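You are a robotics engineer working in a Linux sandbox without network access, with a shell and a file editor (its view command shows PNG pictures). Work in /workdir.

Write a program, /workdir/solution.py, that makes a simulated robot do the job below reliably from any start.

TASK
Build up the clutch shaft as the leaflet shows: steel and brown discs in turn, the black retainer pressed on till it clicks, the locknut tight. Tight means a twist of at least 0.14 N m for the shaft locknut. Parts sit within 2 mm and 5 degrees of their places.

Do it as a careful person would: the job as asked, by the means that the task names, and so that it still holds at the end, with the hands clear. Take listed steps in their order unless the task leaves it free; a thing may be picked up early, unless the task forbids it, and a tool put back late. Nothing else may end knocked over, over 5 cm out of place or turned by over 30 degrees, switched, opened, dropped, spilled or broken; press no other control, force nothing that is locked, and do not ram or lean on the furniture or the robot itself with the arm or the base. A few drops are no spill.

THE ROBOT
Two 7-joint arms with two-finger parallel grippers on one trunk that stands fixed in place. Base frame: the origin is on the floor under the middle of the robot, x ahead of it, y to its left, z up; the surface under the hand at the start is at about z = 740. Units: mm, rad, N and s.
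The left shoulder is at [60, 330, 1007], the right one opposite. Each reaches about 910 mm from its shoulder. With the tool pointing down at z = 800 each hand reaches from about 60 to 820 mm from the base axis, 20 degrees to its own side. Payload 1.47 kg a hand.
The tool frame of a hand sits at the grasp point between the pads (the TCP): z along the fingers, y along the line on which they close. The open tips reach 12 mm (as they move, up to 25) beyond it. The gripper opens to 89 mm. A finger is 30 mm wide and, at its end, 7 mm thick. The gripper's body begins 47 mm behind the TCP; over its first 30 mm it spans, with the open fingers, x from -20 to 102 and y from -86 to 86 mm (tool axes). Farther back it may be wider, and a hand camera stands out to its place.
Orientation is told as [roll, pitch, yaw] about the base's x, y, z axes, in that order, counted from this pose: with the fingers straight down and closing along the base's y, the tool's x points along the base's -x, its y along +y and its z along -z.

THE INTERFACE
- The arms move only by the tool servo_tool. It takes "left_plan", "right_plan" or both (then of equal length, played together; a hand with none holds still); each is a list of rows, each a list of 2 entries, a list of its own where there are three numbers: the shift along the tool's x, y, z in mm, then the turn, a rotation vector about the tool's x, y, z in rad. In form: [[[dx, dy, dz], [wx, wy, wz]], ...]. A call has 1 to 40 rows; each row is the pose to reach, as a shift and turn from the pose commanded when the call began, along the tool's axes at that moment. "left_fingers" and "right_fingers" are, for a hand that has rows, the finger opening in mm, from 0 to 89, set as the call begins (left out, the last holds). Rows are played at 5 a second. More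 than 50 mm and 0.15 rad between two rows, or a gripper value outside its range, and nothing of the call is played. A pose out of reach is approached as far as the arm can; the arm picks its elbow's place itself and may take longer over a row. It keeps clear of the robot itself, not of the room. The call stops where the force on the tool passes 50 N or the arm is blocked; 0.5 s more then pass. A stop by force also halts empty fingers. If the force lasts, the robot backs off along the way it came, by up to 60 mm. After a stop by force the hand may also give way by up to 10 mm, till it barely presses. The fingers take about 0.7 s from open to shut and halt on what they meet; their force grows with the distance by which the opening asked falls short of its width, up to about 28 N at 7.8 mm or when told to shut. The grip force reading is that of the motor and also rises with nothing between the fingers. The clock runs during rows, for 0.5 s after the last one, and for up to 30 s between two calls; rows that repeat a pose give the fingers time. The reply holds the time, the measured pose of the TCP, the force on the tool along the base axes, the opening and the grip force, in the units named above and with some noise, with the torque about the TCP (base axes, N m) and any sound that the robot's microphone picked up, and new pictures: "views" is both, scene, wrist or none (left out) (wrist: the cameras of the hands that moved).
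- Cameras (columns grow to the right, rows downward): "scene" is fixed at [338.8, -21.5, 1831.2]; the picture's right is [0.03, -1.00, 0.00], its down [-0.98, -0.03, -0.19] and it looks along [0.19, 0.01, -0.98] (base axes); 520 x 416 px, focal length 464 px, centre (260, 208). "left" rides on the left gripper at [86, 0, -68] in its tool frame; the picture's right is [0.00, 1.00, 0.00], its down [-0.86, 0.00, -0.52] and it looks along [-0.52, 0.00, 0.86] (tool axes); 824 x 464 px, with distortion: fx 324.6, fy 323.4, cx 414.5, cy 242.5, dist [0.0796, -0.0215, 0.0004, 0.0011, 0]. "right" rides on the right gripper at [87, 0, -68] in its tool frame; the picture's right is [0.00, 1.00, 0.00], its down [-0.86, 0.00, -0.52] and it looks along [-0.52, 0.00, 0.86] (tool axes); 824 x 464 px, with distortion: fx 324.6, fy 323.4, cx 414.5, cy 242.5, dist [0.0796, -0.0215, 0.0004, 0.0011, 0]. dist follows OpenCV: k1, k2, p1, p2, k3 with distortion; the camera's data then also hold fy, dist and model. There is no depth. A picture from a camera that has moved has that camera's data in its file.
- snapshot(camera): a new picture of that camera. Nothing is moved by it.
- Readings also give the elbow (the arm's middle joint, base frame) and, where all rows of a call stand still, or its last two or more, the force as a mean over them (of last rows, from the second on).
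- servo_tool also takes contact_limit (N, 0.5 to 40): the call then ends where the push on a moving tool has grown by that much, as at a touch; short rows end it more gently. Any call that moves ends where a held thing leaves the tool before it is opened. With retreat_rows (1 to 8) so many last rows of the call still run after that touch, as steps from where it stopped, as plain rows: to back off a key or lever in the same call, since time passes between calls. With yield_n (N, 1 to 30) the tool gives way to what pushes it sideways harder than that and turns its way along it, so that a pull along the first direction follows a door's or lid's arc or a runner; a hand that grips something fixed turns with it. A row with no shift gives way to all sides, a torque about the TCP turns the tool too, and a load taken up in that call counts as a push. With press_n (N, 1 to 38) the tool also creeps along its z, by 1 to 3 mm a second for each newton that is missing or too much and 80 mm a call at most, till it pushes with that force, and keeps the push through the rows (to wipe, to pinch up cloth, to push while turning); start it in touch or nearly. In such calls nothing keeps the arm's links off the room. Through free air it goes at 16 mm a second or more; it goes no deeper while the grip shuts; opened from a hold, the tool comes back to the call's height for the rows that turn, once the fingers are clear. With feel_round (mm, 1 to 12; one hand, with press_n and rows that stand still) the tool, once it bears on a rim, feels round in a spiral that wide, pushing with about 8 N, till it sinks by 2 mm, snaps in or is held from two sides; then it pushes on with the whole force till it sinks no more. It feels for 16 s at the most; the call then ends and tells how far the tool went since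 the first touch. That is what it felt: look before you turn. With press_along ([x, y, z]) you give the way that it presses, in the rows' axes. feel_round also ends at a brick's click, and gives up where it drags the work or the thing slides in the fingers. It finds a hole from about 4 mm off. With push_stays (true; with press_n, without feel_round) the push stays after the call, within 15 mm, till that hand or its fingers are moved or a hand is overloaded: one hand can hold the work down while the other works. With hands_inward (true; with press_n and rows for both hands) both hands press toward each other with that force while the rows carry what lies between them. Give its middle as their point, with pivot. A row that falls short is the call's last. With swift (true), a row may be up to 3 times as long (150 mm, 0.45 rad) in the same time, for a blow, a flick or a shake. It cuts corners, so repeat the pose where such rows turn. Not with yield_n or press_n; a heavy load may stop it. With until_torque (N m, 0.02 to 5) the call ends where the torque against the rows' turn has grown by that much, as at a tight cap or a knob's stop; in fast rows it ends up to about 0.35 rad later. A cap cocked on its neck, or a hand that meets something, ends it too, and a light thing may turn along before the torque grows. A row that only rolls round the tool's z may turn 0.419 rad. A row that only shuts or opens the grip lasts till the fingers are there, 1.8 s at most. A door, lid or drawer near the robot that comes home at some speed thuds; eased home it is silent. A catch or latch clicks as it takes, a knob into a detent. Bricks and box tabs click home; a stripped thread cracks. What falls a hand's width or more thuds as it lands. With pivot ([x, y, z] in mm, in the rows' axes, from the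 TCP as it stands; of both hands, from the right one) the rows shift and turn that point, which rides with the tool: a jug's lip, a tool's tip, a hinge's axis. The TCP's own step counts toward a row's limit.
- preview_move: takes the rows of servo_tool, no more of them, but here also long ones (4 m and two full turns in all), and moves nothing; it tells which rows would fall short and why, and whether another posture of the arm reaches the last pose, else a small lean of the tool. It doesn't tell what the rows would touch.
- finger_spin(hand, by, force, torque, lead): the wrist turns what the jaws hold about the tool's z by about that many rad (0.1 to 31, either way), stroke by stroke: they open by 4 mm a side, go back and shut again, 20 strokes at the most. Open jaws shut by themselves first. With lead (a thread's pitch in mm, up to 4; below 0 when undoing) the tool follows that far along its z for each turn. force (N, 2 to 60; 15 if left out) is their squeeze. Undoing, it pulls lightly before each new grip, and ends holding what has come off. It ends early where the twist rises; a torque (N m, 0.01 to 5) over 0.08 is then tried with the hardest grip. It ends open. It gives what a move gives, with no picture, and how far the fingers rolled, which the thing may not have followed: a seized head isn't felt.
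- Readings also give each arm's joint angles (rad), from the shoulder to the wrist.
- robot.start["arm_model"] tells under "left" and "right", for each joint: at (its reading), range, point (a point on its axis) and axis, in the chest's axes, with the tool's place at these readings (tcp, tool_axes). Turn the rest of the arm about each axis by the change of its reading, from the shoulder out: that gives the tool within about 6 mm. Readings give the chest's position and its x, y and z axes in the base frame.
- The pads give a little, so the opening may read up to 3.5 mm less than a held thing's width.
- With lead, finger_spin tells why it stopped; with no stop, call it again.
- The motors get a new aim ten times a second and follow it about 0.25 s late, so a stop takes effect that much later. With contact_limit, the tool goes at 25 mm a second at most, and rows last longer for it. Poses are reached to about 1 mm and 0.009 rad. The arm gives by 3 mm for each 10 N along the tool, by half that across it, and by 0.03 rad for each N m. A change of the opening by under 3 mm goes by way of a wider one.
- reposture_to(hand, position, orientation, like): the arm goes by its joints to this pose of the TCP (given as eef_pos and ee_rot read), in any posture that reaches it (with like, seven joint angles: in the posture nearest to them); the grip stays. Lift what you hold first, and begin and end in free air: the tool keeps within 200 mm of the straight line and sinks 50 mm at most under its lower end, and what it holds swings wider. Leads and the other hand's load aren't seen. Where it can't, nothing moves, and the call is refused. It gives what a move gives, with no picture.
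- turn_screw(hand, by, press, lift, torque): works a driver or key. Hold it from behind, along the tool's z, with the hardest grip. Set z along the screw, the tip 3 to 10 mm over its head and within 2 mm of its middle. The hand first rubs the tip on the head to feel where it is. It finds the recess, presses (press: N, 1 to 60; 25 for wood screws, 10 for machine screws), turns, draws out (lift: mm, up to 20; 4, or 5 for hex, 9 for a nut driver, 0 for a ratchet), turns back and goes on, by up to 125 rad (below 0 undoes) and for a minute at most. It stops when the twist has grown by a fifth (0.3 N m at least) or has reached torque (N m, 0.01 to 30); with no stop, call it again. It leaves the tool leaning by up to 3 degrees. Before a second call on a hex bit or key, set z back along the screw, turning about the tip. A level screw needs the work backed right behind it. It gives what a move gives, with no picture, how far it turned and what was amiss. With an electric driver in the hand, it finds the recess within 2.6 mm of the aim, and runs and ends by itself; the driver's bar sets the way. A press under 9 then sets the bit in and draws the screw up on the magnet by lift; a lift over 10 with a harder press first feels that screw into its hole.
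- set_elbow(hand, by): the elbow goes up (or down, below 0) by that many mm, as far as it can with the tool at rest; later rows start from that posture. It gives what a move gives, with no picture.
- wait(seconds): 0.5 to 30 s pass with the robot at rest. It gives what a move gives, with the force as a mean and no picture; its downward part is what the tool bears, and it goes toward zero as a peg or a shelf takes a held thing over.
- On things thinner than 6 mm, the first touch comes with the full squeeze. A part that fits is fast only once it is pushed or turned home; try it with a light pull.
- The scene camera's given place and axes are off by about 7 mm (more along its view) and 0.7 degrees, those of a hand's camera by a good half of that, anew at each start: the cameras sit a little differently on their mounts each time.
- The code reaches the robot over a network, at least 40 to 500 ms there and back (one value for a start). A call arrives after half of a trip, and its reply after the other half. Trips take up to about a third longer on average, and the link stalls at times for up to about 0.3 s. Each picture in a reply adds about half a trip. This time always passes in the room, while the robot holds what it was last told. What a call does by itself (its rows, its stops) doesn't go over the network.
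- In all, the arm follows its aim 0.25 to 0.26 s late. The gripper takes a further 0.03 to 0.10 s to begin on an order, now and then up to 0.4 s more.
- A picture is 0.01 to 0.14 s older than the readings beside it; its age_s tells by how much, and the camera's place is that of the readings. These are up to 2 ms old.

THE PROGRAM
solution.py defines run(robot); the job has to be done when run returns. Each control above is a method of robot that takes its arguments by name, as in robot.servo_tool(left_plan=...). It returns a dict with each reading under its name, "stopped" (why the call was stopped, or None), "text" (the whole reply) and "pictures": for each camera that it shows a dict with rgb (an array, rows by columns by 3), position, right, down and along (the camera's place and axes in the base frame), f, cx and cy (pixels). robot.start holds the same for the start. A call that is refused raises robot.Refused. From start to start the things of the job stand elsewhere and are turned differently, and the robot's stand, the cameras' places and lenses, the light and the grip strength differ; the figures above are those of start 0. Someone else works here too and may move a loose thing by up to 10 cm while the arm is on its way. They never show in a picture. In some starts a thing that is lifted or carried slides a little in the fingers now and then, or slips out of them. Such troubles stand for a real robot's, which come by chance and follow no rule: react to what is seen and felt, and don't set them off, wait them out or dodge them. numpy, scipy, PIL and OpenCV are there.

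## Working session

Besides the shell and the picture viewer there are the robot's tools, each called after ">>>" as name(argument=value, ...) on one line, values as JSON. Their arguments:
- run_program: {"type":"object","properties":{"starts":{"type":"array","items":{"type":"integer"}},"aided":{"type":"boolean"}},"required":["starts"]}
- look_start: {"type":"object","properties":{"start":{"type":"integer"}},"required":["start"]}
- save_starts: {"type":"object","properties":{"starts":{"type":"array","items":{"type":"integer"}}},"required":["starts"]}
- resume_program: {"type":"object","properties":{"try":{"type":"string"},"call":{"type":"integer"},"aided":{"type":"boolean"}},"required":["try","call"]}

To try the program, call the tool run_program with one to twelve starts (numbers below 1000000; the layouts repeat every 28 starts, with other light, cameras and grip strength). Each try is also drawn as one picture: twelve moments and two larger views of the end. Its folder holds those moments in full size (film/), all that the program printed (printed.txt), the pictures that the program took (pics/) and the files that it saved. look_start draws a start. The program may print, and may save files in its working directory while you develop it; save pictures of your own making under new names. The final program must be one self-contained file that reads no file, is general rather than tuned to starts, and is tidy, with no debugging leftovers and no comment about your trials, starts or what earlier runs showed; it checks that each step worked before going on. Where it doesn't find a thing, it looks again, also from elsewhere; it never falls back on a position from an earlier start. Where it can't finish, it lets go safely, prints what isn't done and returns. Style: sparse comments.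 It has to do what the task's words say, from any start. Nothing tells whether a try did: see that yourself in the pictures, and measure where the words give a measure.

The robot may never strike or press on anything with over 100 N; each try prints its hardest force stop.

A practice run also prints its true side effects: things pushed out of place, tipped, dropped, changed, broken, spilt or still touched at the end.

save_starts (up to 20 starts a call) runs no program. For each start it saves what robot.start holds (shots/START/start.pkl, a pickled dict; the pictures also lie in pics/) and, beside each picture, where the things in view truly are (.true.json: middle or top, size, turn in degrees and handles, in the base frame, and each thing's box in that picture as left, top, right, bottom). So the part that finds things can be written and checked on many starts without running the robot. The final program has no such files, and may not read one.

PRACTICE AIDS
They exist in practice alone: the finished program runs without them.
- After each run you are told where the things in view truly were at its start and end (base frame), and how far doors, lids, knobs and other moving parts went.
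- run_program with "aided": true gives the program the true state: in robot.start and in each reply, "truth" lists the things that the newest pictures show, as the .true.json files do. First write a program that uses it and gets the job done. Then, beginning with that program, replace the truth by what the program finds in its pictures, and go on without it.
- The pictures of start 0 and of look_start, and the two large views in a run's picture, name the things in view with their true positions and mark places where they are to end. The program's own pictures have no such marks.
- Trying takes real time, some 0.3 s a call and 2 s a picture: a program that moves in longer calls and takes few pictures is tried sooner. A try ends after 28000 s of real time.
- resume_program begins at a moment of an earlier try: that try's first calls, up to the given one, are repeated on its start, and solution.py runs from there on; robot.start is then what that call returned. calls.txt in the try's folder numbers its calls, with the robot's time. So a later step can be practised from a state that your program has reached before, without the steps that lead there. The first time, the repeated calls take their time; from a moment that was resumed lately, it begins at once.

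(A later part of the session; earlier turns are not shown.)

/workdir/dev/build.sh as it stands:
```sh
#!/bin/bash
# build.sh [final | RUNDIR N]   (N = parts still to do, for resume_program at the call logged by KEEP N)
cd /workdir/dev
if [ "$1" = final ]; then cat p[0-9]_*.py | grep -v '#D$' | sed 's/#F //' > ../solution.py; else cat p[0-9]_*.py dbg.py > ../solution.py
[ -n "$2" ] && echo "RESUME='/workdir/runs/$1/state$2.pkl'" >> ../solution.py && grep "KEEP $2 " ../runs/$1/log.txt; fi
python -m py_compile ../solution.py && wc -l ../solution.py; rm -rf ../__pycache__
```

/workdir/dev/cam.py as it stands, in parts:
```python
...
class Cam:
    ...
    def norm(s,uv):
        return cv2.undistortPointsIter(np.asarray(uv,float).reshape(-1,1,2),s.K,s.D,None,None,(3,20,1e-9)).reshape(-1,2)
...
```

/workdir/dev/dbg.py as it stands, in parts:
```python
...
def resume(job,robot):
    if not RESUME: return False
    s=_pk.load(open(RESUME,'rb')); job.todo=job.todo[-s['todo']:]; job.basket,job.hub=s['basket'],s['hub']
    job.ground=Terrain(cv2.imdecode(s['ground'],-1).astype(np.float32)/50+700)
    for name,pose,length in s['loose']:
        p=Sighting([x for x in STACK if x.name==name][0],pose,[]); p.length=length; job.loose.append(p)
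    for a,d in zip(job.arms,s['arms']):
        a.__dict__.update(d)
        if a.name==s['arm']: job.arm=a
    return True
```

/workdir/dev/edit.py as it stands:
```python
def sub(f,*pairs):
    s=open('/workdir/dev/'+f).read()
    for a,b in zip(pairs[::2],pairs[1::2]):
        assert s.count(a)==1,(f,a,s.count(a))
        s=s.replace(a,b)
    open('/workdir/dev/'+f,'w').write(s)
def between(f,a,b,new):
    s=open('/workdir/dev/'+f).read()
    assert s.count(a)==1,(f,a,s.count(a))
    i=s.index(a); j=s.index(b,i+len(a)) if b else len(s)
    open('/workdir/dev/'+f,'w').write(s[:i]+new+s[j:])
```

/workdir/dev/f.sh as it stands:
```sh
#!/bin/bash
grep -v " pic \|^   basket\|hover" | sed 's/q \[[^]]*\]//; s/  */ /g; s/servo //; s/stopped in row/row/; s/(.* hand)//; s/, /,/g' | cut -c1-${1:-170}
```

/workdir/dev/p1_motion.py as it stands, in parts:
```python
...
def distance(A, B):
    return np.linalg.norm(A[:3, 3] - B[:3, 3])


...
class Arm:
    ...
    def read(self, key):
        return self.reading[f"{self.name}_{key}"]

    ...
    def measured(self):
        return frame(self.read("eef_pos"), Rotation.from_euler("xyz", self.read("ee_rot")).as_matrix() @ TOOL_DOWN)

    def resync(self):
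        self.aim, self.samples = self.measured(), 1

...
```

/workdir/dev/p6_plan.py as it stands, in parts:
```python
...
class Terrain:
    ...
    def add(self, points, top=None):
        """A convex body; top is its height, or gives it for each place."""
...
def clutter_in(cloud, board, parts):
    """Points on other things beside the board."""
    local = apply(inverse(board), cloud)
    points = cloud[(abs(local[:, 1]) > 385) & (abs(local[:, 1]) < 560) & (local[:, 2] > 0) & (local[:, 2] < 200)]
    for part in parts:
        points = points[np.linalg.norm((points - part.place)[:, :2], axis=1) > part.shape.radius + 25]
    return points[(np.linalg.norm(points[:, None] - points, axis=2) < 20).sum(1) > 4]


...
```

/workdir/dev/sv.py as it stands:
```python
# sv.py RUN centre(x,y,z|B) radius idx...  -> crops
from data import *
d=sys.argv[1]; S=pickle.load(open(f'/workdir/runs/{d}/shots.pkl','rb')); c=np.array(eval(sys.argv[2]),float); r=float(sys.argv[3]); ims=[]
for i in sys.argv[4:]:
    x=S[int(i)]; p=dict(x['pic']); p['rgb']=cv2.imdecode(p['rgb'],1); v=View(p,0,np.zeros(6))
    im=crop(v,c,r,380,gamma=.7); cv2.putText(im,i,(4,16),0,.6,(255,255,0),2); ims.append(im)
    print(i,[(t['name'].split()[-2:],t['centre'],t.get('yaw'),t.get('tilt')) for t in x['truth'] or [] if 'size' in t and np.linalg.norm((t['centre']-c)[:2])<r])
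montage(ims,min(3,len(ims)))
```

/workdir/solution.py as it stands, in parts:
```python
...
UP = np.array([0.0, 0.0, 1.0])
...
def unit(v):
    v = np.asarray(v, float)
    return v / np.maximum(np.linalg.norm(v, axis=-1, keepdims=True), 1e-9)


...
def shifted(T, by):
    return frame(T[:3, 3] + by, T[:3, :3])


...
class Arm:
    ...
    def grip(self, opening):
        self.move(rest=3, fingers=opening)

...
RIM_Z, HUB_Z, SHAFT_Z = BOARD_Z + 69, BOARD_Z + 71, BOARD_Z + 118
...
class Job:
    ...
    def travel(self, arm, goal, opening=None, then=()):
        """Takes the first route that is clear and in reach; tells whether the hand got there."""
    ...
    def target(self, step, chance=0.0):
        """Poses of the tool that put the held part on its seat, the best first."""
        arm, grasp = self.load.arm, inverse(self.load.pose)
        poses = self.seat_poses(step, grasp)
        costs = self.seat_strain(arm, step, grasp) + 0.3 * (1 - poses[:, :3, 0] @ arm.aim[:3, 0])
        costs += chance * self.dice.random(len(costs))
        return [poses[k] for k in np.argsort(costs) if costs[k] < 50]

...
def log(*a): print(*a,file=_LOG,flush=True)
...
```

```bash
cd /workdir; sed -n '1,150p' runs/025_start6/log.txt | dev/f.sh 170 | head -110
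```

```text
KEEP 6 call 0
STEP brown disc 0
 #1 preview left hand would fall short: row 3,4 (row 3: joint 7 at its end (1 is at the shoulder); short by 119.0 mm and 0.419 rad; no clear posture reaches the last pose
 #2 preview left hand would fall short: row 3,4,5 (row 3: joint 7 at its end (1 is at the shoulder); short by 83.0 mm and 0.332 rad; no clear posture reaches the last pos
 #3 preview left hand would fall short: row 4,5,6 (row 4: joint 7 at its end (1 is at the shoulder); short by 119.0 mm and 0.419 rad; no clear posture reaches the last po
 #4 preview left hand would fall short: row 4,5,6 (row 4: joint 7 at its end (1 is at the shoulder); short by 119.0 mm and 0.419 rad; no clear posture reaches the last po
 #5 preview left hand would fall short: row 4,5,6 (row 4: joint 7 at its end (1 is at the shoulder); short by 126.0 mm and 0.471 rad; no clear posture reaches the last po
 #6 preview left hand would fall short: row 4,5,6 (row 4: joint 7 at its end (1 is at the shoulder); short by 135.0 mm and 0.524 rad; no clear posture reaches the last po
 #7 preview left hand would fall short: row 4,5,6,7 (row 4: joint 7 at its end (1 is at the shoulder); short by 34.0 mm and 0.209 rad; no clear posture reaches the last p
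 #8 preview left hand would fall short: row 2,3,4,5,6 (row 2: the arm is stretched; short by 27.0 mm and 0.052 rad; no clear posture reaches the last pose from here)
 no route left [ 330. 450. 1020.] (array([0.,0.,0.]),np.float64(1.0),np.float64(0.5817756704207708))
 #9 874s l [357.8,462.3,1091.2] [-0.005,0.002,1.0] F [0.1,0.7,0.0] w 30.4 0.0 
 #10 878s l repos [618.1,-31.8,979.5] [0.002,0.002,-3.142] F [0.9,-0.6,0.3] w 30.4 0.1 
 #11 881s l repos [329.9,449.7,1019.6] [0.005,0.0,1.002] F [-0.5,-0.3,0.3] w 30.4 0.1 
 #12 preview right hand would fall short: row 1,2 (row 1: the arm is stretched; short by 173.0 mm and 0.419 rad; no clear posture reaches the last pose from here)
 #13 preview right hand would fall short: row 2,3,4 (row 2: the arm is stretched; short by 172.0 mm and 0.419 rad; no clear posture reaches the last pose from here)
 #14 preview right hand would fall short: row 2,3,4 (row 2: the arm is stretched; short by 168.0 mm and 0.419 rad; no clear posture reaches the last pose from here)
 #15 preview right hand would fall short: row 2,3,4 (row 2: the arm is stretched; short by 164.0 mm and 0.419 rad; no clear posture reaches the last pose from here)
 #16 preview right hand would fall short: row 2,3,4 (row 2: the arm is stretched; short by 153.0 mm and 0.401 rad; no clear posture reaches the last pose from here)
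 #17 preview right hand would fall short: row 2,3,4,5 (row 2: the arm is stretched; short by 201.0 mm and 0.0 rad; no clear posture reaches the last pose from here)
 #18 preview right hand would fall short: row 2,3,4,5,6 (row 2: the arm is stretched; short by 44.0 mm and 0.279 rad; no clear posture reaches the last pose from here)
 no route right [ 734.53 -418.24 866.2 ] (array([0.,0.,0.]),np.float64(-2.034403768181556),np.float64(1.9043249740109323))
 #19 preview right hand would fall short: row 1,2,3 (row 1: the arm is stretched; short by 97.0 mm and 0.332 rad; no clear posture reaches the last pose from here)
 #20 preview right hand would fall short: row 2,3,4,5 (row 2: the arm is stretched; short by 97.0 mm and 0.332 rad; no clear posture reaches the last pose from here)
 #21 preview right hand would fall short: row 2,3,4,5 (row 2: the arm is stretched; short by 92.0 mm and 0.332 rad; no clear posture reaches the last pose from here)
 #22 preview right hand would fall short: row 2,3,4,5 (row 2: the arm is stretched; short by 92.0 mm and 0.332 rad; no clear posture reaches the last pose from here)
 #23 preview right hand would fall short: row 2,3,4,5 (row 2: the arm is stretched; short by 89.0 mm and 0.332 rad; no clear posture reaches the last pose from here)
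 #24 preview right hand would fall short: row 2,3,4,5,6 (row 2: the arm is stretched; short by 201.0 mm and 0.0 rad; no clear posture reaches the last pose from here)
 #25 preview right hand would fall short: row 2,3,4,5,6 (row 2: the arm is stretched; short by 44.0 mm and 0.279 rad; no clear posture reaches the last pose from here)
 no route right [ 719.68 -406.75 866.2 ] (array([0.,0.,0.]),np.float64(-2.4244037681815556),np.float64(2.308583278116433))
 #26 preview right hand would fall short: row 1,2,3 (row 1: the arm is stretched; short by 95.0 mm and 0.419 rad; no clear posture reaches the last pose from here)
 #27 preview right hand would fall short: row 2,3,4,5 (row 2: the arm is stretched; short by 95.0 mm and 0.419 rad; no clear posture reaches the last pose from here)
 #28 preview right hand would fall short: row 2,3,4,5 (row 2: the arm is stretched; short by 93.0 mm and 0.419 rad; no clear posture reaches the last pose from here)
 #29 preview right hand would fall short: row 2,3,4,5 (row 2: the arm is stretched; short by 91.0 mm and 0.419 rad; no clear posture reaches the last pose from here)
 #30 preview right hand would fall short: row 2,3,4,5 (row 2: the arm is stretched; short by 88.0 mm and 0.419 rad; no clear posture reaches the last pose from here)
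 #31 preview right hand would fall short: row 2,3,4,5,6 (row 2: the arm is stretched; short by 201.0 mm and 0.0 rad; no clear posture reaches the last pose from here)
 #32 preview right hand would fall short: row 2,3,4,5,6 (row 2: the arm is stretched; short by 44.0 mm and 0.279 rad; no clear posture reaches the last pose from here)
 no route right [ 710.32 -390.47 866.2 ] (array([0.,0.,0.]),np.float64(-2.8144037681815557),np.float64(2.7216806742299107))
 #33 preview right hand would fall short: row 1,2,3,4 (row 1: the arm is stretched; short by 62.0 mm and 0.332 rad; no clear posture reaches the last pose from here)
 #34 preview right hand would fall short: row 2,3,4,5,6 (row 2: the arm is stretched; short by 62.0 mm and 0.332 rad; no clear posture reaches the last pose from here)
 #35 preview right hand would fall short: row 2,3,4,5,6 (row 2: the arm is stretched; short by 60.0 mm and 0.332 rad; no clear posture reaches the last pose from here)
 #36 preview right hand would fall short: row 2,3,4,5,6 (row 2: the arm is stretched; short by 60.0 mm and 0.332 rad; no clear posture reaches the last pose from here)
 #37 preview right hand would fall short: row 2,3,4,5,6 (row 2: the arm is stretched; short by 59.0 mm and 0.332 rad; no clear posture reaches the last pose from here)
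 #38 preview right hand would fall short: row 2,3,4,5,6,7 (row 2: the arm is stretched; short by 201.0 mm and 0.0 rad; no clear posture reaches the last pose from here)
 #39 preview right hand would fall short: row 2,3,4,5,6,7 (row 2: the arm is stretched; short by 44.0 mm and 0.279 rad; no clear posture reaches the last pose from here)
 no route right [ 707.84 -371.86 866.2 ] (array([0.,0.,0.]),np.float64(-3.2044037681815554),np.float64(3.1398811253579675))
 #40 preview right hand would fall short: row 1,2 (row 1: the arm is stretched; short by 156.0 mm and 0.262 rad; no clear posture reaches the last pose from here)
 #41 preview right hand would fall short: row 2,3,4 (row 2: the arm is stretched; short by 155.0 mm and 0.262 rad; no clear posture reaches the last pose from here)
 #42 preview right hand would fall short: row 2,3,4 (row 2: the arm is stretched; short by 150.0 mm and 0.262 rad; no clear posture reaches the last pose from here)
 #43 preview right hand would fall short: row 2,3,4 (row 2: the arm is stretched; short by 147.0 mm and 0.262 rad; no clear posture reaches the last pose from here)
 #44 preview right hand would fall short: row 2,3,4 (row 2: the arm is stretched; short by 145.0 mm and 0.262 rad; no clear posture reaches the last pose from here)
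 #45 preview right hand would fall short: row 2,3,4,5 (row 2: the arm is stretched; short by 201.0 mm and 0.0 rad; no clear posture reaches the last pose from here)
 #46 preview right hand would fall short: row 2,3,4,5,6,7 (row 2: the arm is stretched; short by 44.0 mm and 0.279 rad; no clear posture reaches the last pose from here)
 no route right [ 719.42 -421.08 861.03] (array([-0.02,-0.3 ,0. ]),np.float64(-1.644403768181556),np.float64(1.4981872507231722))
 #47 preview right hand would fall short: row 1,2 (row 1: the arm is stretched; short by 147.0 mm and 0.384 rad; no clear posture reaches the last pose from here)
 #48 preview right hand would fall short: row 2,3,4 (row 2: the arm is stretched; short by 146.0 mm and 0.384 rad; no clear posture reaches the last pose from here)
 #49 preview right hand would fall short: row 2,3,4 (row 2: the arm is stretched; short by 141.0 mm and 0.384 rad; no clear posture reaches the last pose from here)
 #50 preview right hand would fall short: row 2,3,4 (row 2: the arm is stretched; short by 139.0 mm and 0.384 rad; no clear posture reaches the last pose from here)
 #51 preview right hand would fall short: row 2,3,4 (row 2: the arm is stretched; short by 136.0 mm and 0.384 rad; no clear posture reaches the last pose from here)
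 #52 preview right hand would fall short: row 2,3,4,5 (row 2: the arm is stretched; short by 201.0 mm and 0.0 rad; no clear posture reaches the last pose from here)
 #53 preview right hand would fall short: row 2,3,4,5,6 (row 2: the arm is stretched; short by 44.0 mm and 0.279 rad; no clear posture reaches the last pose from here)
 no route right [ 702.14 -416.15 855.6 ] (array([-0.02,-0.3 ,0. ]),np.float64(-2.034403768181556),np.float64(1.8922903265468527))
 #54 preview right hand would fall short: row 1,2 (row 1: the arm is stretched; short by 164.0 mm and 0.157 rad; no clear posture reaches the last pose from here)
 #55 preview right hand would fall short: row 2,3,4 (row 2: the arm is stretched; short by 164.0 mm and 0.157 rad; no clear posture reaches the last pose from here)
 #56 preview right hand would fall short: row 2,3,4 (row 2: the arm is stretched; short by 160.0 mm and 0.157 rad; no clear posture reaches the last pose from here)
 #57 preview right hand would fall short: row 2,3,4 (row 2: the arm is stretched; short by 157.0 mm and 0.157 rad; no clear posture reaches the last pose from here)
 #58 preview right hand would fall short: row 2,3,4 (row 2: the arm is stretched; short by 154.0 mm and 0.157 rad; no clear posture reaches the last pose from here)
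 #59 preview right hand would fall short: row 2,3,4 (row 2: the arm is stretched; short by 201.0 mm and 0.0 rad; no clear posture reaches the last pose from here)
 #60 preview right hand would fall short: row 2,3,4,5,6,7 (row 2: the arm is stretched; short by 44.0 mm and 0.279 rad; no clear posture reaches the last pose from here)
 no route right [ 737.24 -418.75 866.48] (array([-0.02,-0.3 ,0. ]),np.float64(-1.2544037681815563),np.float64(1.1162140972807242))
 #61 preview right hand would fall short: row 1,2,3 (row 1: the arm is stretched; short by 77.0 mm and 0.279 rad; no clear posture reaches the last pose from here)
 #62 preview right hand would fall short: row 2,3,4,5 (row 2: the arm is stretched; short by 76.0 mm and 0.279 rad; no clear posture reaches the last pose from here)
 #63 preview right hand would fall short: row 2,3,4,5 (row 2: the arm is stretched; short by 73.0 mm and 0.279 rad; no clear posture reaches the last pose from here)
 #64 preview right hand would fall short: row 2,3,4,5 (row 2: the arm is stretched; short by 71.0 mm and 0.279 rad; no clear posture reaches the last pose from here)
 #65 preview right hand would fall short: row 2,3,4,5 (row 2: the arm is stretched; short by 71.0 mm and 0.279 rad; no clear posture reaches the last pose from here)
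 #66 preview right hand would fall short: row 2,3,4,5,6 (row 2: the arm is stretched; short by 201.0 mm and 0.0 rad; no clear posture reaches the last pose from here)
 #67 preview right hand would fall short: row 2,3,4,5,6 (row 2: the arm is stretched; short by 44.0 mm and 0.279 rad; no clear posture reaches the last pose from here)
 no route right [ 687.98 -404.7 851. ] (array([-0.02,-0.3 ,0. ]),np.float64(-2.4244037681815556),np.float64(2.298960643132664))
 #68 preview right hand would fall short: row 1,2 (row 1: the arm is stretched; short by 173.0 mm and 0.419 rad; no clear posture reaches the last pose from here)
 #69 preview right hand would fall short: row 2,3,4 (row 2: the arm is stretched; short by 172.0 mm and 0.419 rad; no clear posture reaches the last pose from here)
 #70 preview right hand would fall short: row 2,3,4 (row 2: the arm is stretched; short by 168.0 mm and 0.419 rad; no clear posture reaches the last pose from here)
 #71 preview right hand would fall short: row 2,3,4 (row 2: the arm is stretched; short by 164.0 mm and 0.419 rad; no clear posture reaches the last pose from here)
 #72 preview right hand would fall short: row 2,3,4 (row 2: the arm is stretched; short by 153.0 mm and 0.401 rad; no clear posture reaches the last pose from here)
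 #73 preview right hand would fall short: row 2,3,4,5 (row 2: the arm is stretched; short by 201.0 mm and 0.0 rad; no clear posture reaches the last pose from here)
 #74 preview right hand would fall short: row 2,3,4,5,6 (row 2: the arm is stretched; short by 44.0 mm and 0.279 rad; no clear posture reaches the last pose from here)
 no route right [ 734.53 -418.24 866.2 ] (array([0.,0.,0.]),np.float64(-2.034403768181556),np.float64(1.9043249740109323))
 #75 preview right hand would fall short: row 1,2,3 (row 1: the arm is stretched; short by 97.0 mm and 0.332 rad; no clear posture reaches the last pose from here)
 #76 preview right hand would fall short: row 2,3,4,5 (row 2: the arm is stretched; short by 97.0 mm and 0.332 rad; no clear posture reaches the last pose from here)
 #77 preview right hand would fall short: row 2,3,4,5 (row 2: the arm is stretched; short by 92.0 mm and 0.332 rad; no clear posture reaches the last pose from here)
 #78 preview right hand would fall short: row 2,3,4,5 (row 2: the arm is stretched; short by 92.0 mm and 0.332 rad; no clear posture reaches the last pose from here)
 #79 preview right hand would fall short: row 2,3,4,5 (row 2: the arm is stretched; short by 89.0 mm and 0.332 rad; no clear posture reaches the last pose from here)
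 #80 preview right hand would fall short: row 2,3,4,5,6 (row 2: the arm is stretched; short by 201.0 mm and 0.0 rad; no clear posture reaches the last pose from here)
 #81 preview right hand would fall short: row 2,3,4,5,6 (row 2: the arm is stretched; short by 44.0 mm and 0.279 rad; no clear posture reaches the last pose from here)
 no route right [ 719.68 -406.75 866.2 ] (array([0.,0.,0.]),np.float64(-2.4244037681815556),np.float64(2.308583278116433))
 #82 preview right hand would fall short: row 1,2,3 (row 1: the arm is stretched; short by 95.0 mm and 0.419 rad; no clear posture reaches the last pose from here)
 #83 preview right hand would fall short: row 2,3,4,5 (row 2: the arm is stretched; short by 95.0 mm and 0.419 rad; no clear posture reaches the last pose from here)
 #84 preview right hand would fall short: row 2,3,4,5 (row 2: the arm is stretched; short by 93.0 mm and 0.419 rad; no clear posture reaches the last pose from here)
 #85 preview right hand would fall short: row 2,3,4,5 (row 2: the arm is stretched; short by 91.0 mm and 0.419 rad; no clear posture reaches the last pose from here)
 #86 preview right hand would fall short: row 2,3,4,5 (row 2: the arm is stretched; short by 88.0 mm and 0.419 rad; no clear posture reaches the last pose from here)
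 #87 preview right hand would fall short: row 2,3,4,5,6 (row 2: the arm is stretched; short by 201.0 mm and 0.0 rad; no clear posture reaches the last pose from here)
 #88 preview right hand would fall short: row 2,3,4,5,6 (row 2: the arm is stretched; short by 44.0 mm and 0.279 rad; no clear posture reaches the last pose from here)
 no route right [ 710.32 -390.47 866.2 ] (array([0.,0.,0.]),np.float64(-2.8144037681815557),np.float64(2.7216806742299107))
 #89 preview right hand would fall short: row 1,2,3,4 (row 1: the arm is stretched; short by 62.0 mm and 0.332 rad; no clear posture reaches the last pose from here)
 #90 preview right hand would fall short: row 2,3,4,5,6 (row 2: the arm is stretched; short by 62.0 mm and 0.332 rad; no clear posture reaches the last pose from here)
 #91 preview right hand would fall short: row 2,3,4,5,6 (row 2: the arm is stretched; short by 60.0 mm and 0.332 rad; no clear posture reaches the last pose from here)
 #92 preview right hand would fall short: row 2,3,4,5,6 (row 2: the arm is stretched; short by 60.0 mm and 0.332 rad; no clear posture reaches the last pose from here)
 #93 preview right hand would fall short: row 2,3,4,5,6 (row 2: the arm is stretched; short by 59.0 mm and 0.332 rad; no clear posture reaches the last pose from here)
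 #94 preview right hand would fall short: row 2,3,4,5,6,7 (row 2: the arm is stretched; short by 201.0 mm and 0.0 rad; no clear posture reaches the last pose from here)
 #95 preview right hand would fall short: row 2,3,4,5,6,7 (row 2: the arm is stretched; short by 44.0 mm and 0.279 rad; no clear posture reaches the last pose from here)
 no route right [ 707.84 -371.86 866.2 ] (array([0.,0.,0.]),np.float64(-3.2044037681815554),np.float64(3.1398811253579675))
```

```bash
cd /workdir; python - <<'E'
import re
s=open('dev/dbg.py').read()
s=s.replace("        a.__dict__.update(d)\n","        a.__dict__.update(d)\n        if distance(a.aim,a.measured())>3: a.resync()\n")
open('dev/dbg.py','w').write(s)
E
grep -v "preview\|no route" runs/025_start6/log.txt | sed -n '/STEP brown disc 1$/,/STEP brown disc 4$/p' | dev/f.sh 170; grep "drag\|close " runs/025_start6/log.txt | cut -c1-150 | tail -22
```

```text
STEP brown disc 1
 #531 920s r [779.9,-450.7,753.9] [-0.201,-0.011,2.759] F [-12.2,6.1,25.3] w 90.0 0.0 
 #871 946s r [749.2,-405.9,817.6] [0.0,0.19,-1.825] F [-0.8,0.4,0.7] w 88.7 0.0 
 #872 948s r [725.4,-404.9,979.9] [-0.002,0.19,-1.825] F [-0.5,-0.5,0.2] w 88.7 0.0 
 #873 949s r repos [724.9,-406.2,980.7] [0.003,0.19,-1.825] F [0.1,-0.1,0.3] w 88.7 0.1 
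 #874 952s r repos [330.4,-449.9,1019.8] [0.0,0.0,-0.995] F [-0.1,0.0,-0.1] w 88.7 0.1 
 #876 955s l [409.8,-28.1,930.2] [-0.007,0.003,1.225] F [0.7,0.1,-0.1] w 88.7 0.1 
 #879 960s l [415.1,88.7,944.2] [0.005,0.0,-2.524] F [-0.3,0.3,0.8] w 88.7 0.0 
 #880 962s l [417.8,129.1,947.8] [0.002,-0.002,-1.634] F [0.6,-0.7,-0.3] w 88.7 0.2 
 #883 964s l [440.4,340.7,928.7] [0.0,0.0,-2.386] F [-0.9,0.1,-0.2] w 88.7 0.1 
 #885 966s l [441.1,341.0,980.5] [0.002,0.002,-2.384] F [-0.7,0.1,-0.1] w 88.7 0.1 
 #886 968s l repos [441.3,339.9,979.5] [-0.003,-0.003,-2.388] F [-0.2,0.6,0.3] w 88.7 0.0 
 #888 971s l [624.8,25.9,928.4] [0.002,0.002,-2.124] F [0.1,-0.2,-0.4] w 88.7 0.0 
 #891 974s l [670.3,241.8,878.7] [-0.248,-0.005,-1.888] F [0.0,0.3,0.7] w 88.7 0.0 
 #894 975s l [609.8,349.6,927.2] [0.003,-0.002,-1.601] F [0.6,0.4,-0.2] w 88.7 0.1 
 #897 979s l [812.6,68.6,898.7] [0.445,0.417,-2.688] F [0.0,0.1,0.5] w 88.7 0.0 
 #900 982s l [803.2,252.2,943.6] [0.45,0.41,-2.494] F [0.7,0.0,1.2] w 88.7 0.1 
 #903 986s l [725.9,224.5,861.0] [-0.597,0.002,1.564] F [0.4,0.5,0.4] w 88.7 0.1 
 found backing disc [783.51 134.72 764.5 ] tilt 0 yaw 0 m 0.77 | err [ 0.51 -0.28 -0.5 ] true tilt 0 dyaw 0.1
 found brown disc [ 778.79 -466.73 742.43] tilt 1 yaw 42 m 0.49 | err [-2.21 -0.73 1.43] true tilt 0 dyaw -12.8
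 found washer [ 577.19 -208. 750.22] tilt 82 yaw 165 m 0.46 | err [ -2.81 -13. -11.78] true tilt 0
 found pinion [941.42 -28.36 773.16] tilt 72 yaw -26 m 0.24 | err [305.42 175.64 13.16] true tilt 0 dyaw -2.6
 found locknut [ 497.89 -312.16 747.41] tilt 20 yaw -106 m 0.30 | err [-0.11 -1.16 0.41] true tilt 180 dyaw 5.6
 #906 1007s l [329.2,449.3,1018.6] [-0.003,-0.007,1.003] F [0.3,0.2,-0.4] w 88.7 0.1 
 #908 1010s r [753.4,-510.2,856.0] [0.277,-0.11,-1.399] F [-1.1,0.5,0.0] w 88.7 0.0 
 #910 1012s r [724.8,-510.1,979.6] [0.279,-0.112,-1.4] F [-0.6,-0.4,-0.4] w 88.7 0.1 
 #911 1015s r repos [724.8,-509.1,979.7] [0.274,-0.106,-1.396] F [-0.3,0.5,-0.5] w 88.7 0.1 
 #913 1019s r [732.3,-457.8,856.0] [0.0,0.007,2.955] F [0.5,0.0,-0.1] w 88.7 0.0 
 close brown disc [ 781.18 -465.9 743.15] tilt 0 yaw -125 m 0.70 | err [0.18 0.1 2.15] true tilt 0 dyaw -0.1
 #916 1022s r [789.6,-467.3,795.7] [0.005,0.297,-3.138] F [1.1,0.5,-0.3] w 1.6 0.0 
 drag [-55.43 -22.96 0. ] right (array([-0. ,-0.3,0. ]),np.float64(-3.1415926535897927),np.float64(2.937310653922072))
 #917 1023s r [789.0,-465.8,776.7] [-0.002,0.302,-3.14] F [-0.7,0.5,-0.4] w 1.6 0.1 
 #918 1025s r [788.6,-465.4,767.8] [-0.002,0.302,-3.14] F [0.7,-0.5,0.6] w 1.6 0.1 row 9 : touch
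 #919 1029s r [732.8,-488.6,768.3] [-0.002,0.303,-3.14] F [1.8,0.8,2.8] w 1.5 0.0 
 #920 1030s r [732.6,-488.4,806.5] [-0.002,0.303,-3.14] F [0.0,-0.8,0.4] w 1.9 0.1 
MISHAP the brown disc could not be gripped where it lay
STEP brown disc 2
 #922 1032s r [720.2,-492.9,839.5] [-0.002,-0.004,-2.596] F [0.4,0.1,0.5] w 88.9 0.2 
 #925 1035s r [720.7,-450.9,808.6] [0.0,-0.005,-1.427] F [0.7,0.1,0.1] w 88.9 0.1 
 close brown disc [ 740.14 -484.69 743. ] tilt 0 yaw 45 m 0.70 | err [0.14 0.31 2. ] true tilt 0 dyaw -0.3
 plan right 2.41 True 69.2 [ 0. 0. -1. 0. 0. 21.47]
 #928 1037s r [739.9,-483.7,807.2] [-0.002,-0.004,-1.576] F [-0.5,-0.4,0.0] w 68.9 0.0 
 before brown disc [ 740.27 -484.85 741.56] tilt 0 yaw 45 m 0.64 | err [0.27 0.15 0.56] true tilt 0 dyaw -0.3
 #930 1038s r [740.3,-484.8,785.4] [-0.002,-0.005,-1.576] F [-0.2,0.3,-0.1] w 68.9 0.0 
 #931 1041s r [740.9,-484.8,760.7] [-0.003,-0.005,-1.576] F [0.0,0.1,1.3] w 69.0 0.4 row 10 : touch
 #932 1042s r [739.9,-485.5,762.5] [-0.002,-0.005,-1.576] F [-0.2,0.0,-0.4] w 69.2 0.0 
 #933 1044s r [741.0,-485.5,766.8] [0.002,-0.005,-1.576] F [-0.1,-0.6,5.2] w 42.0 0.5 
 #934 1046s r [740.8,-485.5,766.8] [-0.001,-0.004,-1.576] F [0.6,0.1,0.5] w 68.6 0.0 
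 #935 1048s r [740.3,-484.0,806.8] [-0.001,-0.004,-1.576] F [-0.4,0.7,-0.2] w 68.6 0.1 
MISHAP the brown disc was not gripped as meant
STEP brown disc 3
 #937 1049s r [709.8,-485.0,835.2] [0.304,0.004,-1.806] F [-0.3,-0.4,0.0] w 89.0 0.0 
 #940 1054s r [714.4,-444.3,854.1] [0.002,0.0,2.14] F [-0.1,-0.3,0.5] w 89.0 0.1 
 close brown disc [ 741.35 -484.7 743.15] tilt 0 yaw -134 m 0.72 | err [-0.65 0.3 2.15] true tilt 0 dyaw -0.1
 plan right 2.44 True 69.2 [ 0. 0. -1. 0. 0. 21.47]
 #943 1060s r [741.6,-485.2,807.6] [-0.001,-0.004,-1.557] F [1.2,-0.4,0.2] w 68.7 0.0 
 before brown disc [ 741.5 -484.95 741.55] tilt 0 yaw -134 m 0.66 | err [-0.5 0.05 0.55] true tilt 0 dyaw -0.2
 #945 1061s r [741.8,-484.1,784.5] [-0.001,-0.004,-1.559] F [0.3,-0.1,-0.6] w 68.7 0.2 
 #946 1064s r [742.1,-484.9,760.6] [-0.001,-0.004,-1.559] F [0.5,-0.2,1.0] w 68.7 0.1 row 10 : touch
 #947 1065s r [741.3,-484.5,762.9] [-0.001,-0.004,-1.559] F [0.9,0.0,-0.2] w 68.7 0.1 
 #948 1066s r [742.5,-485.0,766.9] [0.003,-0.003,-1.558] F [0.2,-0.4,4.7] w 42.0 0.1 
 #949 1068s r [742.3,-485.0,767.1] [0.002,-0.003,-1.558] F [-0.3,0.3,0.5] w 68.9 0.0 
 #950 1070s r [741.2,-485.0,806.9] [0.002,-0.003,-1.558] F [-0.3,-0.3,0.0] w 68.9 0.0 
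MISHAP the brown disc was not gripped as meant
STEP brown disc 4
  close brown disc [ 741.35 -484.7   743.15] tilt 0 yaw -134 m 0.72 | err [-0.65  0.3   2.15] true tilt 0 dyaw -0.1
  close brown disc [ 743.38 -484.64  742.85] tilt 1 yaw -133 m 0.72 | err [-0.62  0.36  1.85] true tilt 0 dyaw -0.0
  close brown disc [ 744.65 -484.35  742.82] tilt 1 yaw 49 m 0.72 | err [-0.35  0.65  1.82] true tilt 0 dyaw 0.2
  drag [-27.72 -11.48   0.  ] right (array([-0. , -0.3,  0. ]), np.float64(-3.141592653589793), np.float64(2.897719795436662))
  close brown disc [ 731.5  -491.03  743.01] tilt 0 yaw 46 m 0.72 | err [-0.5  -0.03  2.01] true tilt 0 dyaw -0.1
  close brown disc [ 731.77 -492.52  743.46] tilt 1 yaw 45 m 0.67 | err [-0.23  0.48  2.46] true tilt 0 dyaw 0.5
  close brown disc [ 732.09 -492.37  743.44] tilt 1 yaw 44 m 0.69 | err [0.09 0.63 2.44] true tilt 0 dyaw 1.0
  close brown disc [ 733.6  -492.46  743.08] tilt 0 yaw 45 m 0.71 | err [-0.4   0.54  2.08] true tilt 0 dyaw -0.3
  drag [-30.   0.   0.] right (array([-0. , -0.3,  0. ]), np.float64(-3.141592653589793), np.float64(2.88025794342344))
  close brown disc [ 720.09 -494.53  743.28] tilt 1 yaw 40 m 0.69 | err [0.09 0.47 2.28] true tilt 0 dyaw 0.5
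  close brown disc [ 722.91 -494.59  742.94] tilt 1 yaw 38 m 0.63 | err [-0.09  0.41  1.94] true tilt 0 dyaw -0.5
  close brown disc [ 724.27 -490.77  743.02] tilt 0 yaw 39 m 0.55 | err [0.27 0.23 2.02] true tilt 0 dyaw 0.8
  close brown disc [ 726.54 -491.85  742.56] tilt 1 yaw -80 m 0.63 | err [-0.46  0.15  1.56] true tilt 0 dyaw 0.6
  drag [-11.48 -27.72   0.  ] right (array([-0. , -0.3,  0. ]), np.float64(-3.141592653589793), np.float64(2.8784326453260523))
  close brown disc [ 719.16 -510.67  742.66] tilt 0 yaw 34 m 0.42 | err [-0.84  0.33  1.66] true tilt 0 dyaw 0.3
  drag [-21.21  21.21   0.  ] right (array([ 0.21, -0.21,  0.  ]), np.float64(-2.356194490192345), np.float64(2.0006095766072094))
  close brown disc [ 706.34 -492.91  742.94] tilt 1 yaw 35 m 0.47 | err [0.34 0.09 1.94] true tilt 0 dyaw 0.4
  close brown disc [ 707.76 -493.79  743.11] tilt 1 yaw 35 m 0.38 | err [-0.24  0.21  2.11] true tilt 0 dyaw -0.4
  close brown disc [ 716.51 -500.4   743.09] tilt 1 yaw 93 m 0.43 | err [-0.49 -0.4   2.09] true tilt 0 dyaw -0.3
  close brown disc [ 719.07 -503.27  742.96] tilt 1 yaw 32 m 0.40 | err [ 0.07 -0.27  1.96] true tilt 0 dyaw 0.1
  drag [-11.48  27.72   0.  ] right (array([-0.25,  0.  ,  0.  ]), np.float64(-1.570796326794897), np.float64(1.389306926354188))
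  close brown disc [ 713.92 -489.18  742.78] tilt 1 yaw 25 m 0.49 | err [-0.08 -0.18  1.78] true tilt 0 dyaw -0.1
```

```bash
cd /workdir; grep -n "pic" runs/025_start6/log.txt | sed -n '1,400p' | awk '{print $2,$4}' | tr '\n' ' ' | cut -c1-900; echo; for r in runs/01[5-9]* runs/02[0-4]*; do [ -f $r/log.txt ] && awk -v r=$r '/before (brown|steel|washer)/ { if ($0 ~ /7(41|42|53|54)\.[0-9]+ *\] tilt/) {print r, $0; n=6; next} } n>0 && !/pic|preview/ {print; n--}' $r/log.txt; done | dev/f.sh 130 | head -70
```

```text
#532 0 #877 1 #881 2 #884 3 #889 4 #892 5 #895 6 #898 7 #901 8 #904 9 #909 10 #914 11 #923 12 #926 13 #929 14 #938 15 #941 16 #944 17 #953 18 #956 19 #959 20 #968 21 #971 22 #980 23 #983 24 #986 25 #994 26 #997 27 #1001 28 #1010 29 #1013 30 #1016 31 #1025 32 #1028 33 #1037 34 #1040 35 #1043 36 #1051 37 #1054 38 #1057 39 #1066 40 #1069 41 #1072 42 #1081 43 #1084 44 #1093 45 #1096 46 #1105 47 #1108 48 #1111 49 #1120 50 #1124 51 #1128 52 #1137 53 #1141 54 #1144 55 #1153 56 #1156 57 #1165 58 #1168 59 #1171 60 

runs/015_start0 before steel disc [534.87 139.96 753.49] tilt 0 yaw 67 m 0.75 | err [-0.13 -0.04 0.49] true tilt 0 dyaw 0.1
 #397 761s l [535.3,139.3,794.8] [0.0,0.0,2.744] F [-0.7,0.4,1.1] w 82.0 0.1 
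 #398 764s l [535.2,139.8,772.5] [0.0,0.0,2.742] F [0.4,-0.1,-0.5] w 82.0 0.0 
 #399 766s l [535.3,139.7,772.9] [0.0,0.0,2.742] F [-0.2,-0.3,0.3] w 67.5 27.9 
 #400 768s l [535.4,139.7,822.1] [0.0,0.0,2.742] F [-0.3,0.1,-1.0] w 67.5 28.2 
 #402 771s l [555.2,-19.0,902.9] [0.007,0.003,3.14] F [0.3,-0.3,-0.8] w 67.5 27.2 
 in hand 0 [0.63 0.62 0.63 0.23] moved [ 0. -0.01 0. 0.05 0.09 -0.47] steel disc [554.95 -19.25 884.01] tilt 1 yaw 91 m 0.63 | err
```

```bash
cd /workdir/dev; python sv.py 025_start6 740,-485,742 90 12 13 14 17 >/dev/null; grep -A7 "before washer" ../runs/024_start26/log.txt ../runs/024_start21/log.txt -h | ./f.sh 130
```

```text
 before washer [530. -94.09 762.48] tilt 0 yaw 33 m 0.60 | err [-0. 0.91 0.48] true tilt 0
 #665 1108s l [530.3,-94.6,805.8] [-0.003,0.002,0.585] F [-0.3,-0.6,-0.4] w 41.8 0.1 
 #666 1111s l [529.7,-94.3,783.6] [-0.003,0.004,0.585] F [1.6,-0.1,0.1] w 41.8 0.1 
 #667 1112s l [529.9,-94.2,784.0] [-0.003,0.002,0.585] F [0.7,0.2,0.3] w 27.4 24.6 
 #668 1115s l [529.6,-95.0,834.2] [-0.003,0.004,0.585] F [1.1,0.5,0.5] w 27.4 25.0 
 #670 1118s l [556.3,29.0,905.1] [0.0,0.002,1.049] F [0.1,0.6,0.0] w 27.4 25.0 
 in hand 0 [0.58 0.59 0.59 0.58] moved [ 0.01 -0. 0. -0.51 0.12 0.02] washer [556.44 29.71 883.44] tilt 0 yaw 60 m 0.58 | err [ 0.
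--
 before washer [579.91 -45. 762.49] tilt 0 yaw 0 m 0.57 | err [-0.09 0. 0.49] true tilt 0
 #636 1036s l [578.4,-45.0,806.9] [0.0,0.0,0.524] F [0.2,0.2,-0.2] w 42.8 0.1 
 #637 1038s l [579.7,-45.1,784.8] [0.0,0.0,0.524] F [-0.6,0.1,0.4] w 42.8 0.0 
 #638 1044s l [579.8,-45.0,785.1] [0.0,0.0,0.524] F [1.6,0.2,1.5] w 26.1 27.8 
 #639 1046s l [580.0,-44.9,834.1] [0.0,0.0,0.524] F [-0.6,-0.2,-0.7] w 26.1 27.8 
 #641 1049s l [603.3,78.3,905.3] [0.0,0.0,1.043] F [0.6,-0.2,0.5] w 26.1 27.9 
 in hand 0 [0.53 0.59 0.59 0.59] moved [-0.03 0.01 0. -1.06 0.6 0.02] washer [603.25 79.65 882.54] tilt 2 yaw 30 m 0.53 | err [ 0.
```

View /workdir/dev/m.png

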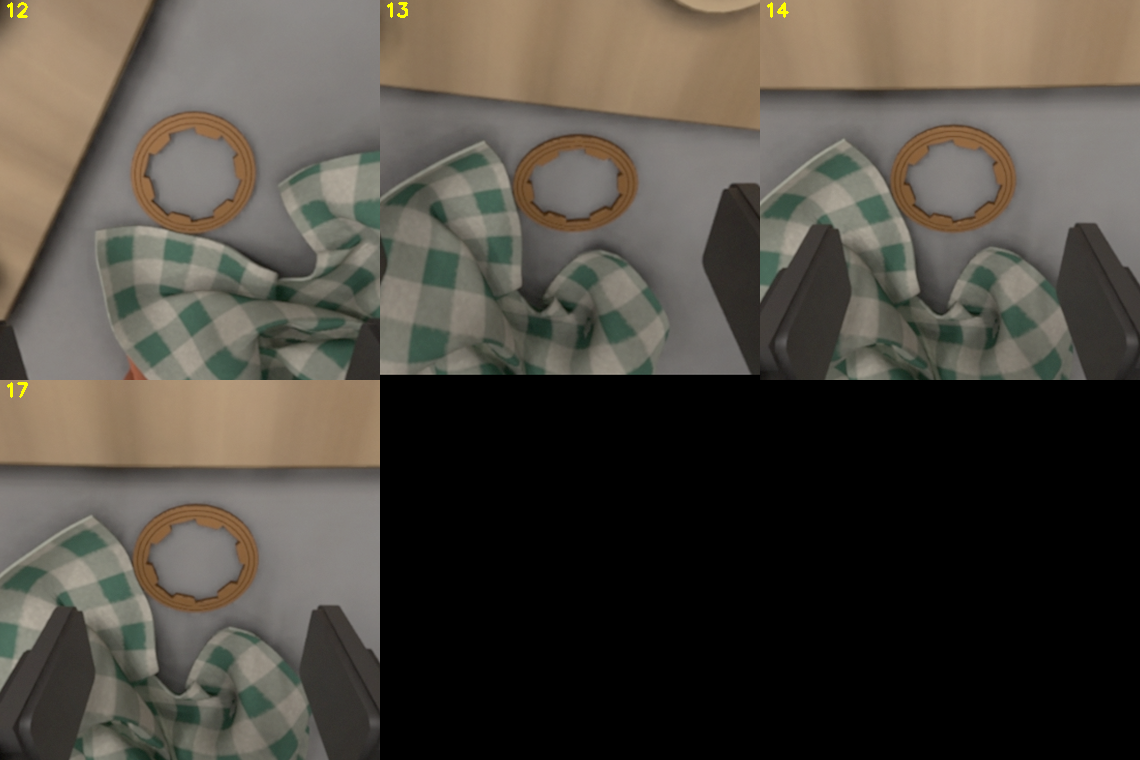

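```bash
cd /workdir; for r in runs/01[5-9]* runs/02[0-4]*; do [ -f $r/log.txt ] && awk -v r=${r#runs/} '/before / {b=$2" "$3" "$4" "$5" "$6} /^ +#[0-9]+ [0-9]+s/ {l=$5" "$6" "$7; t=$2} /MISHAP.*slipped/ {print r, "from", b, "noticed at", l; w=1} w && /(close|found) / && /err/ {print "      ->", $0; w=0}' $r/log.txt; done | sed 's/  */ /g' | cut -c1-170
```

```text
015_start3 from brown disc [ 710.5 -224.59 noticed at [711.1, -225.1, 832.6]
 -> close brown disc [ 640.45 -124.58 763.96] tilt 1 yaw 30 m 0.68 | err [0.45 0.42 1.96] true tilt 0 dyaw -0.4
017_start0 from piston [452.28 98.45 757.04] tilt noticed at [437.8, 98.3, 832.0]
 -> close piston [443.95 94.85 749.43] tilt 1 yaw 60 m 0.76 | err [-0.05 0.85 -1.57] true tilt 0
017_start0 from steel disc [639.77 185.09 762.53] noticed at [605.1, 102.5, 941.0]
 -> close steel disc [709.94 285.18 763.01] tilt 0 yaw 1 m 0.75 | err [-0.06 0.18 1.01] true tilt 0 dyaw 0.6
017_start3 from piston [617.93 189.74 762.76] tilt noticed at [603.3, 162.0, 938.7]
 -> close piston [608.96 171.72 767.34] tilt 120 yaw -25 m 0.13 | err [-11.04 -20.28 4.34] true tilt 0
017_start3 from piston [620.05 191.96 762.77] tilt noticed at [602.0, 160.2, 939.5]
 -> close piston [615.75 165.66 782.24] tilt 74 yaw 2 m 0.20 | err [-11.25 -24.34 19.24] true tilt 0
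017_start3 from spring [649.9 461.18 753.32] tilt noticed at [605.0, 289.3, 906.4]
 -> found spring [628.63 399.47 759.11] tilt 1 yaw -0 m 0.70 | err [ 0.63 -0.53 0.11] true tilt 0
017_start3 from steel disc [709.7 185.33 762.51] noticed at [710.2, 184.9, 827.2]
 -> close steel disc [709.83 385.37 762.74] tilt 0 yaw 0 m 0.75 | err [-0.17 0.37 0.74] true tilt 0 dyaw 0.2
024_start21 from brown disc [759.79 -24.66 762.52] noticed at [751.6, -29.2, 832.9]
 -> close brown disc [752.75 -28.57 763.9 ] tilt 6 yaw 36 m 0.67 | err [-0.25 0.43 0.9 ] true tilt 7 dyaw -0.8
024_start21 from bearing [ 530.14 -265.11 757. noticed at [603.8, 78.9, 907.3]
 -> found bearing [580.31 -42.37 765.57] tilt 1 yaw 0 m 0.65 | err [-0.69 -0.37 -0.43] true tilt 0
024_start21 from locknut [ 515.34 -205.62 754.53] noticed at [603.1, 78.4, 912.9]
 -> found locknut [593.8 -26.62 758.07] tilt 178 yaw -86 m 0.59 | err [-0.2 -0.62 -0.93] true tilt 180 dyaw -11.4
024_start21 from locknut [593.63 -25.39 759. ] noticed at [570.2, -35.7, 828.7]
 -> found locknut [580.45 -27.79 764.41] tilt 145 yaw 26 m 0.56 | err [-0.55 -0.79 0.41] true tilt 147 dyaw -3.3
024_start6 from brown disc [ 689.75 -274.75 noticed at [689.9, -274.9, 833.1]
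 -> close brown disc [ 759.58 -374.57 764.43] tilt 0 yaw 30 m 0.67 | err [-0.42 0.43 2.43] true tilt 0 dyaw 0.2
024_start6 from brown disc [ 759.78 -374.76 noticed at [756.2, -374.9, 855.8]
 -> close brown disc [ 759.8 -174.72 764.74] tilt 3 yaw 30 m 0.60 | err [-0.2 0.28 2.74] true tilt 0 dyaw -0.2
024_start6 from brown disc [ 755.7 -389.66 noticed at [751.7, -398.1, 830.8]
 -> close brown disc [ 753.51 -397.19 761.73] tilt 15 yaw 30 m 0.66 | err [-0.49 -0.19 1.73] true tilt 15 dyaw -0.8
```

```bash
cd /workdir/dev; cat > x_drop.py <<'E'

_hover=Job.hover
_done=set()
def _dropping(self, step, chance):
    key=len(self.todo)
    if key not in _done and key not in SKIP:
        _done.add(key)
        rng=np.random.default_rng(int(abs(self.basket[0,3]*1000))+key)
        load,arm=self.load,self.load.arm
        pose=shifted(self.target(step)[0],(SHAFT_Z+12-BOARD_Z-step.seat)*UP)
        way=(arm.aim-pose)[:3,3]*[1,1,0]
        mid=shifted(pose,unit(way)*rng.uniform(NEAREST,max(NEAREST+10,0.9*np.linalg.norm(way))))
        if self.travel(arm,mid):
            log('DROP',step.shape.name,mid[:3,3],round(np.linalg.norm((mid-pose)[:2,3])))
            arm.grip(load.width+10); arm.grip(max(2,load.width-13))
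            self.travel(arm,pose)
    return _hover(self,step,chance)
Job.hover=_dropping
E
cat > /tmp/e5.py <<'E'
from edit import *
sub('p6_plan.py','(abs(local[:, 1]) > 385) & (abs(local[:, 1]) < 560) & (local[:, 2] > 0) & (local[:, 2] < 200)','(abs(local[:, 1]) > 385) & (abs(local[:, 1]) < 560) & (abs(local[:, 2] - 96) < 103)')
E
PYTHONPATH=. python /tmp/e5.py; ./build.sh; cat x_drop.py >> ../solution.py; echo "NEAREST=75; SKIP=(9,8,7,6)" >> ../solution.py
```

```text
1987 ../solution.py
```

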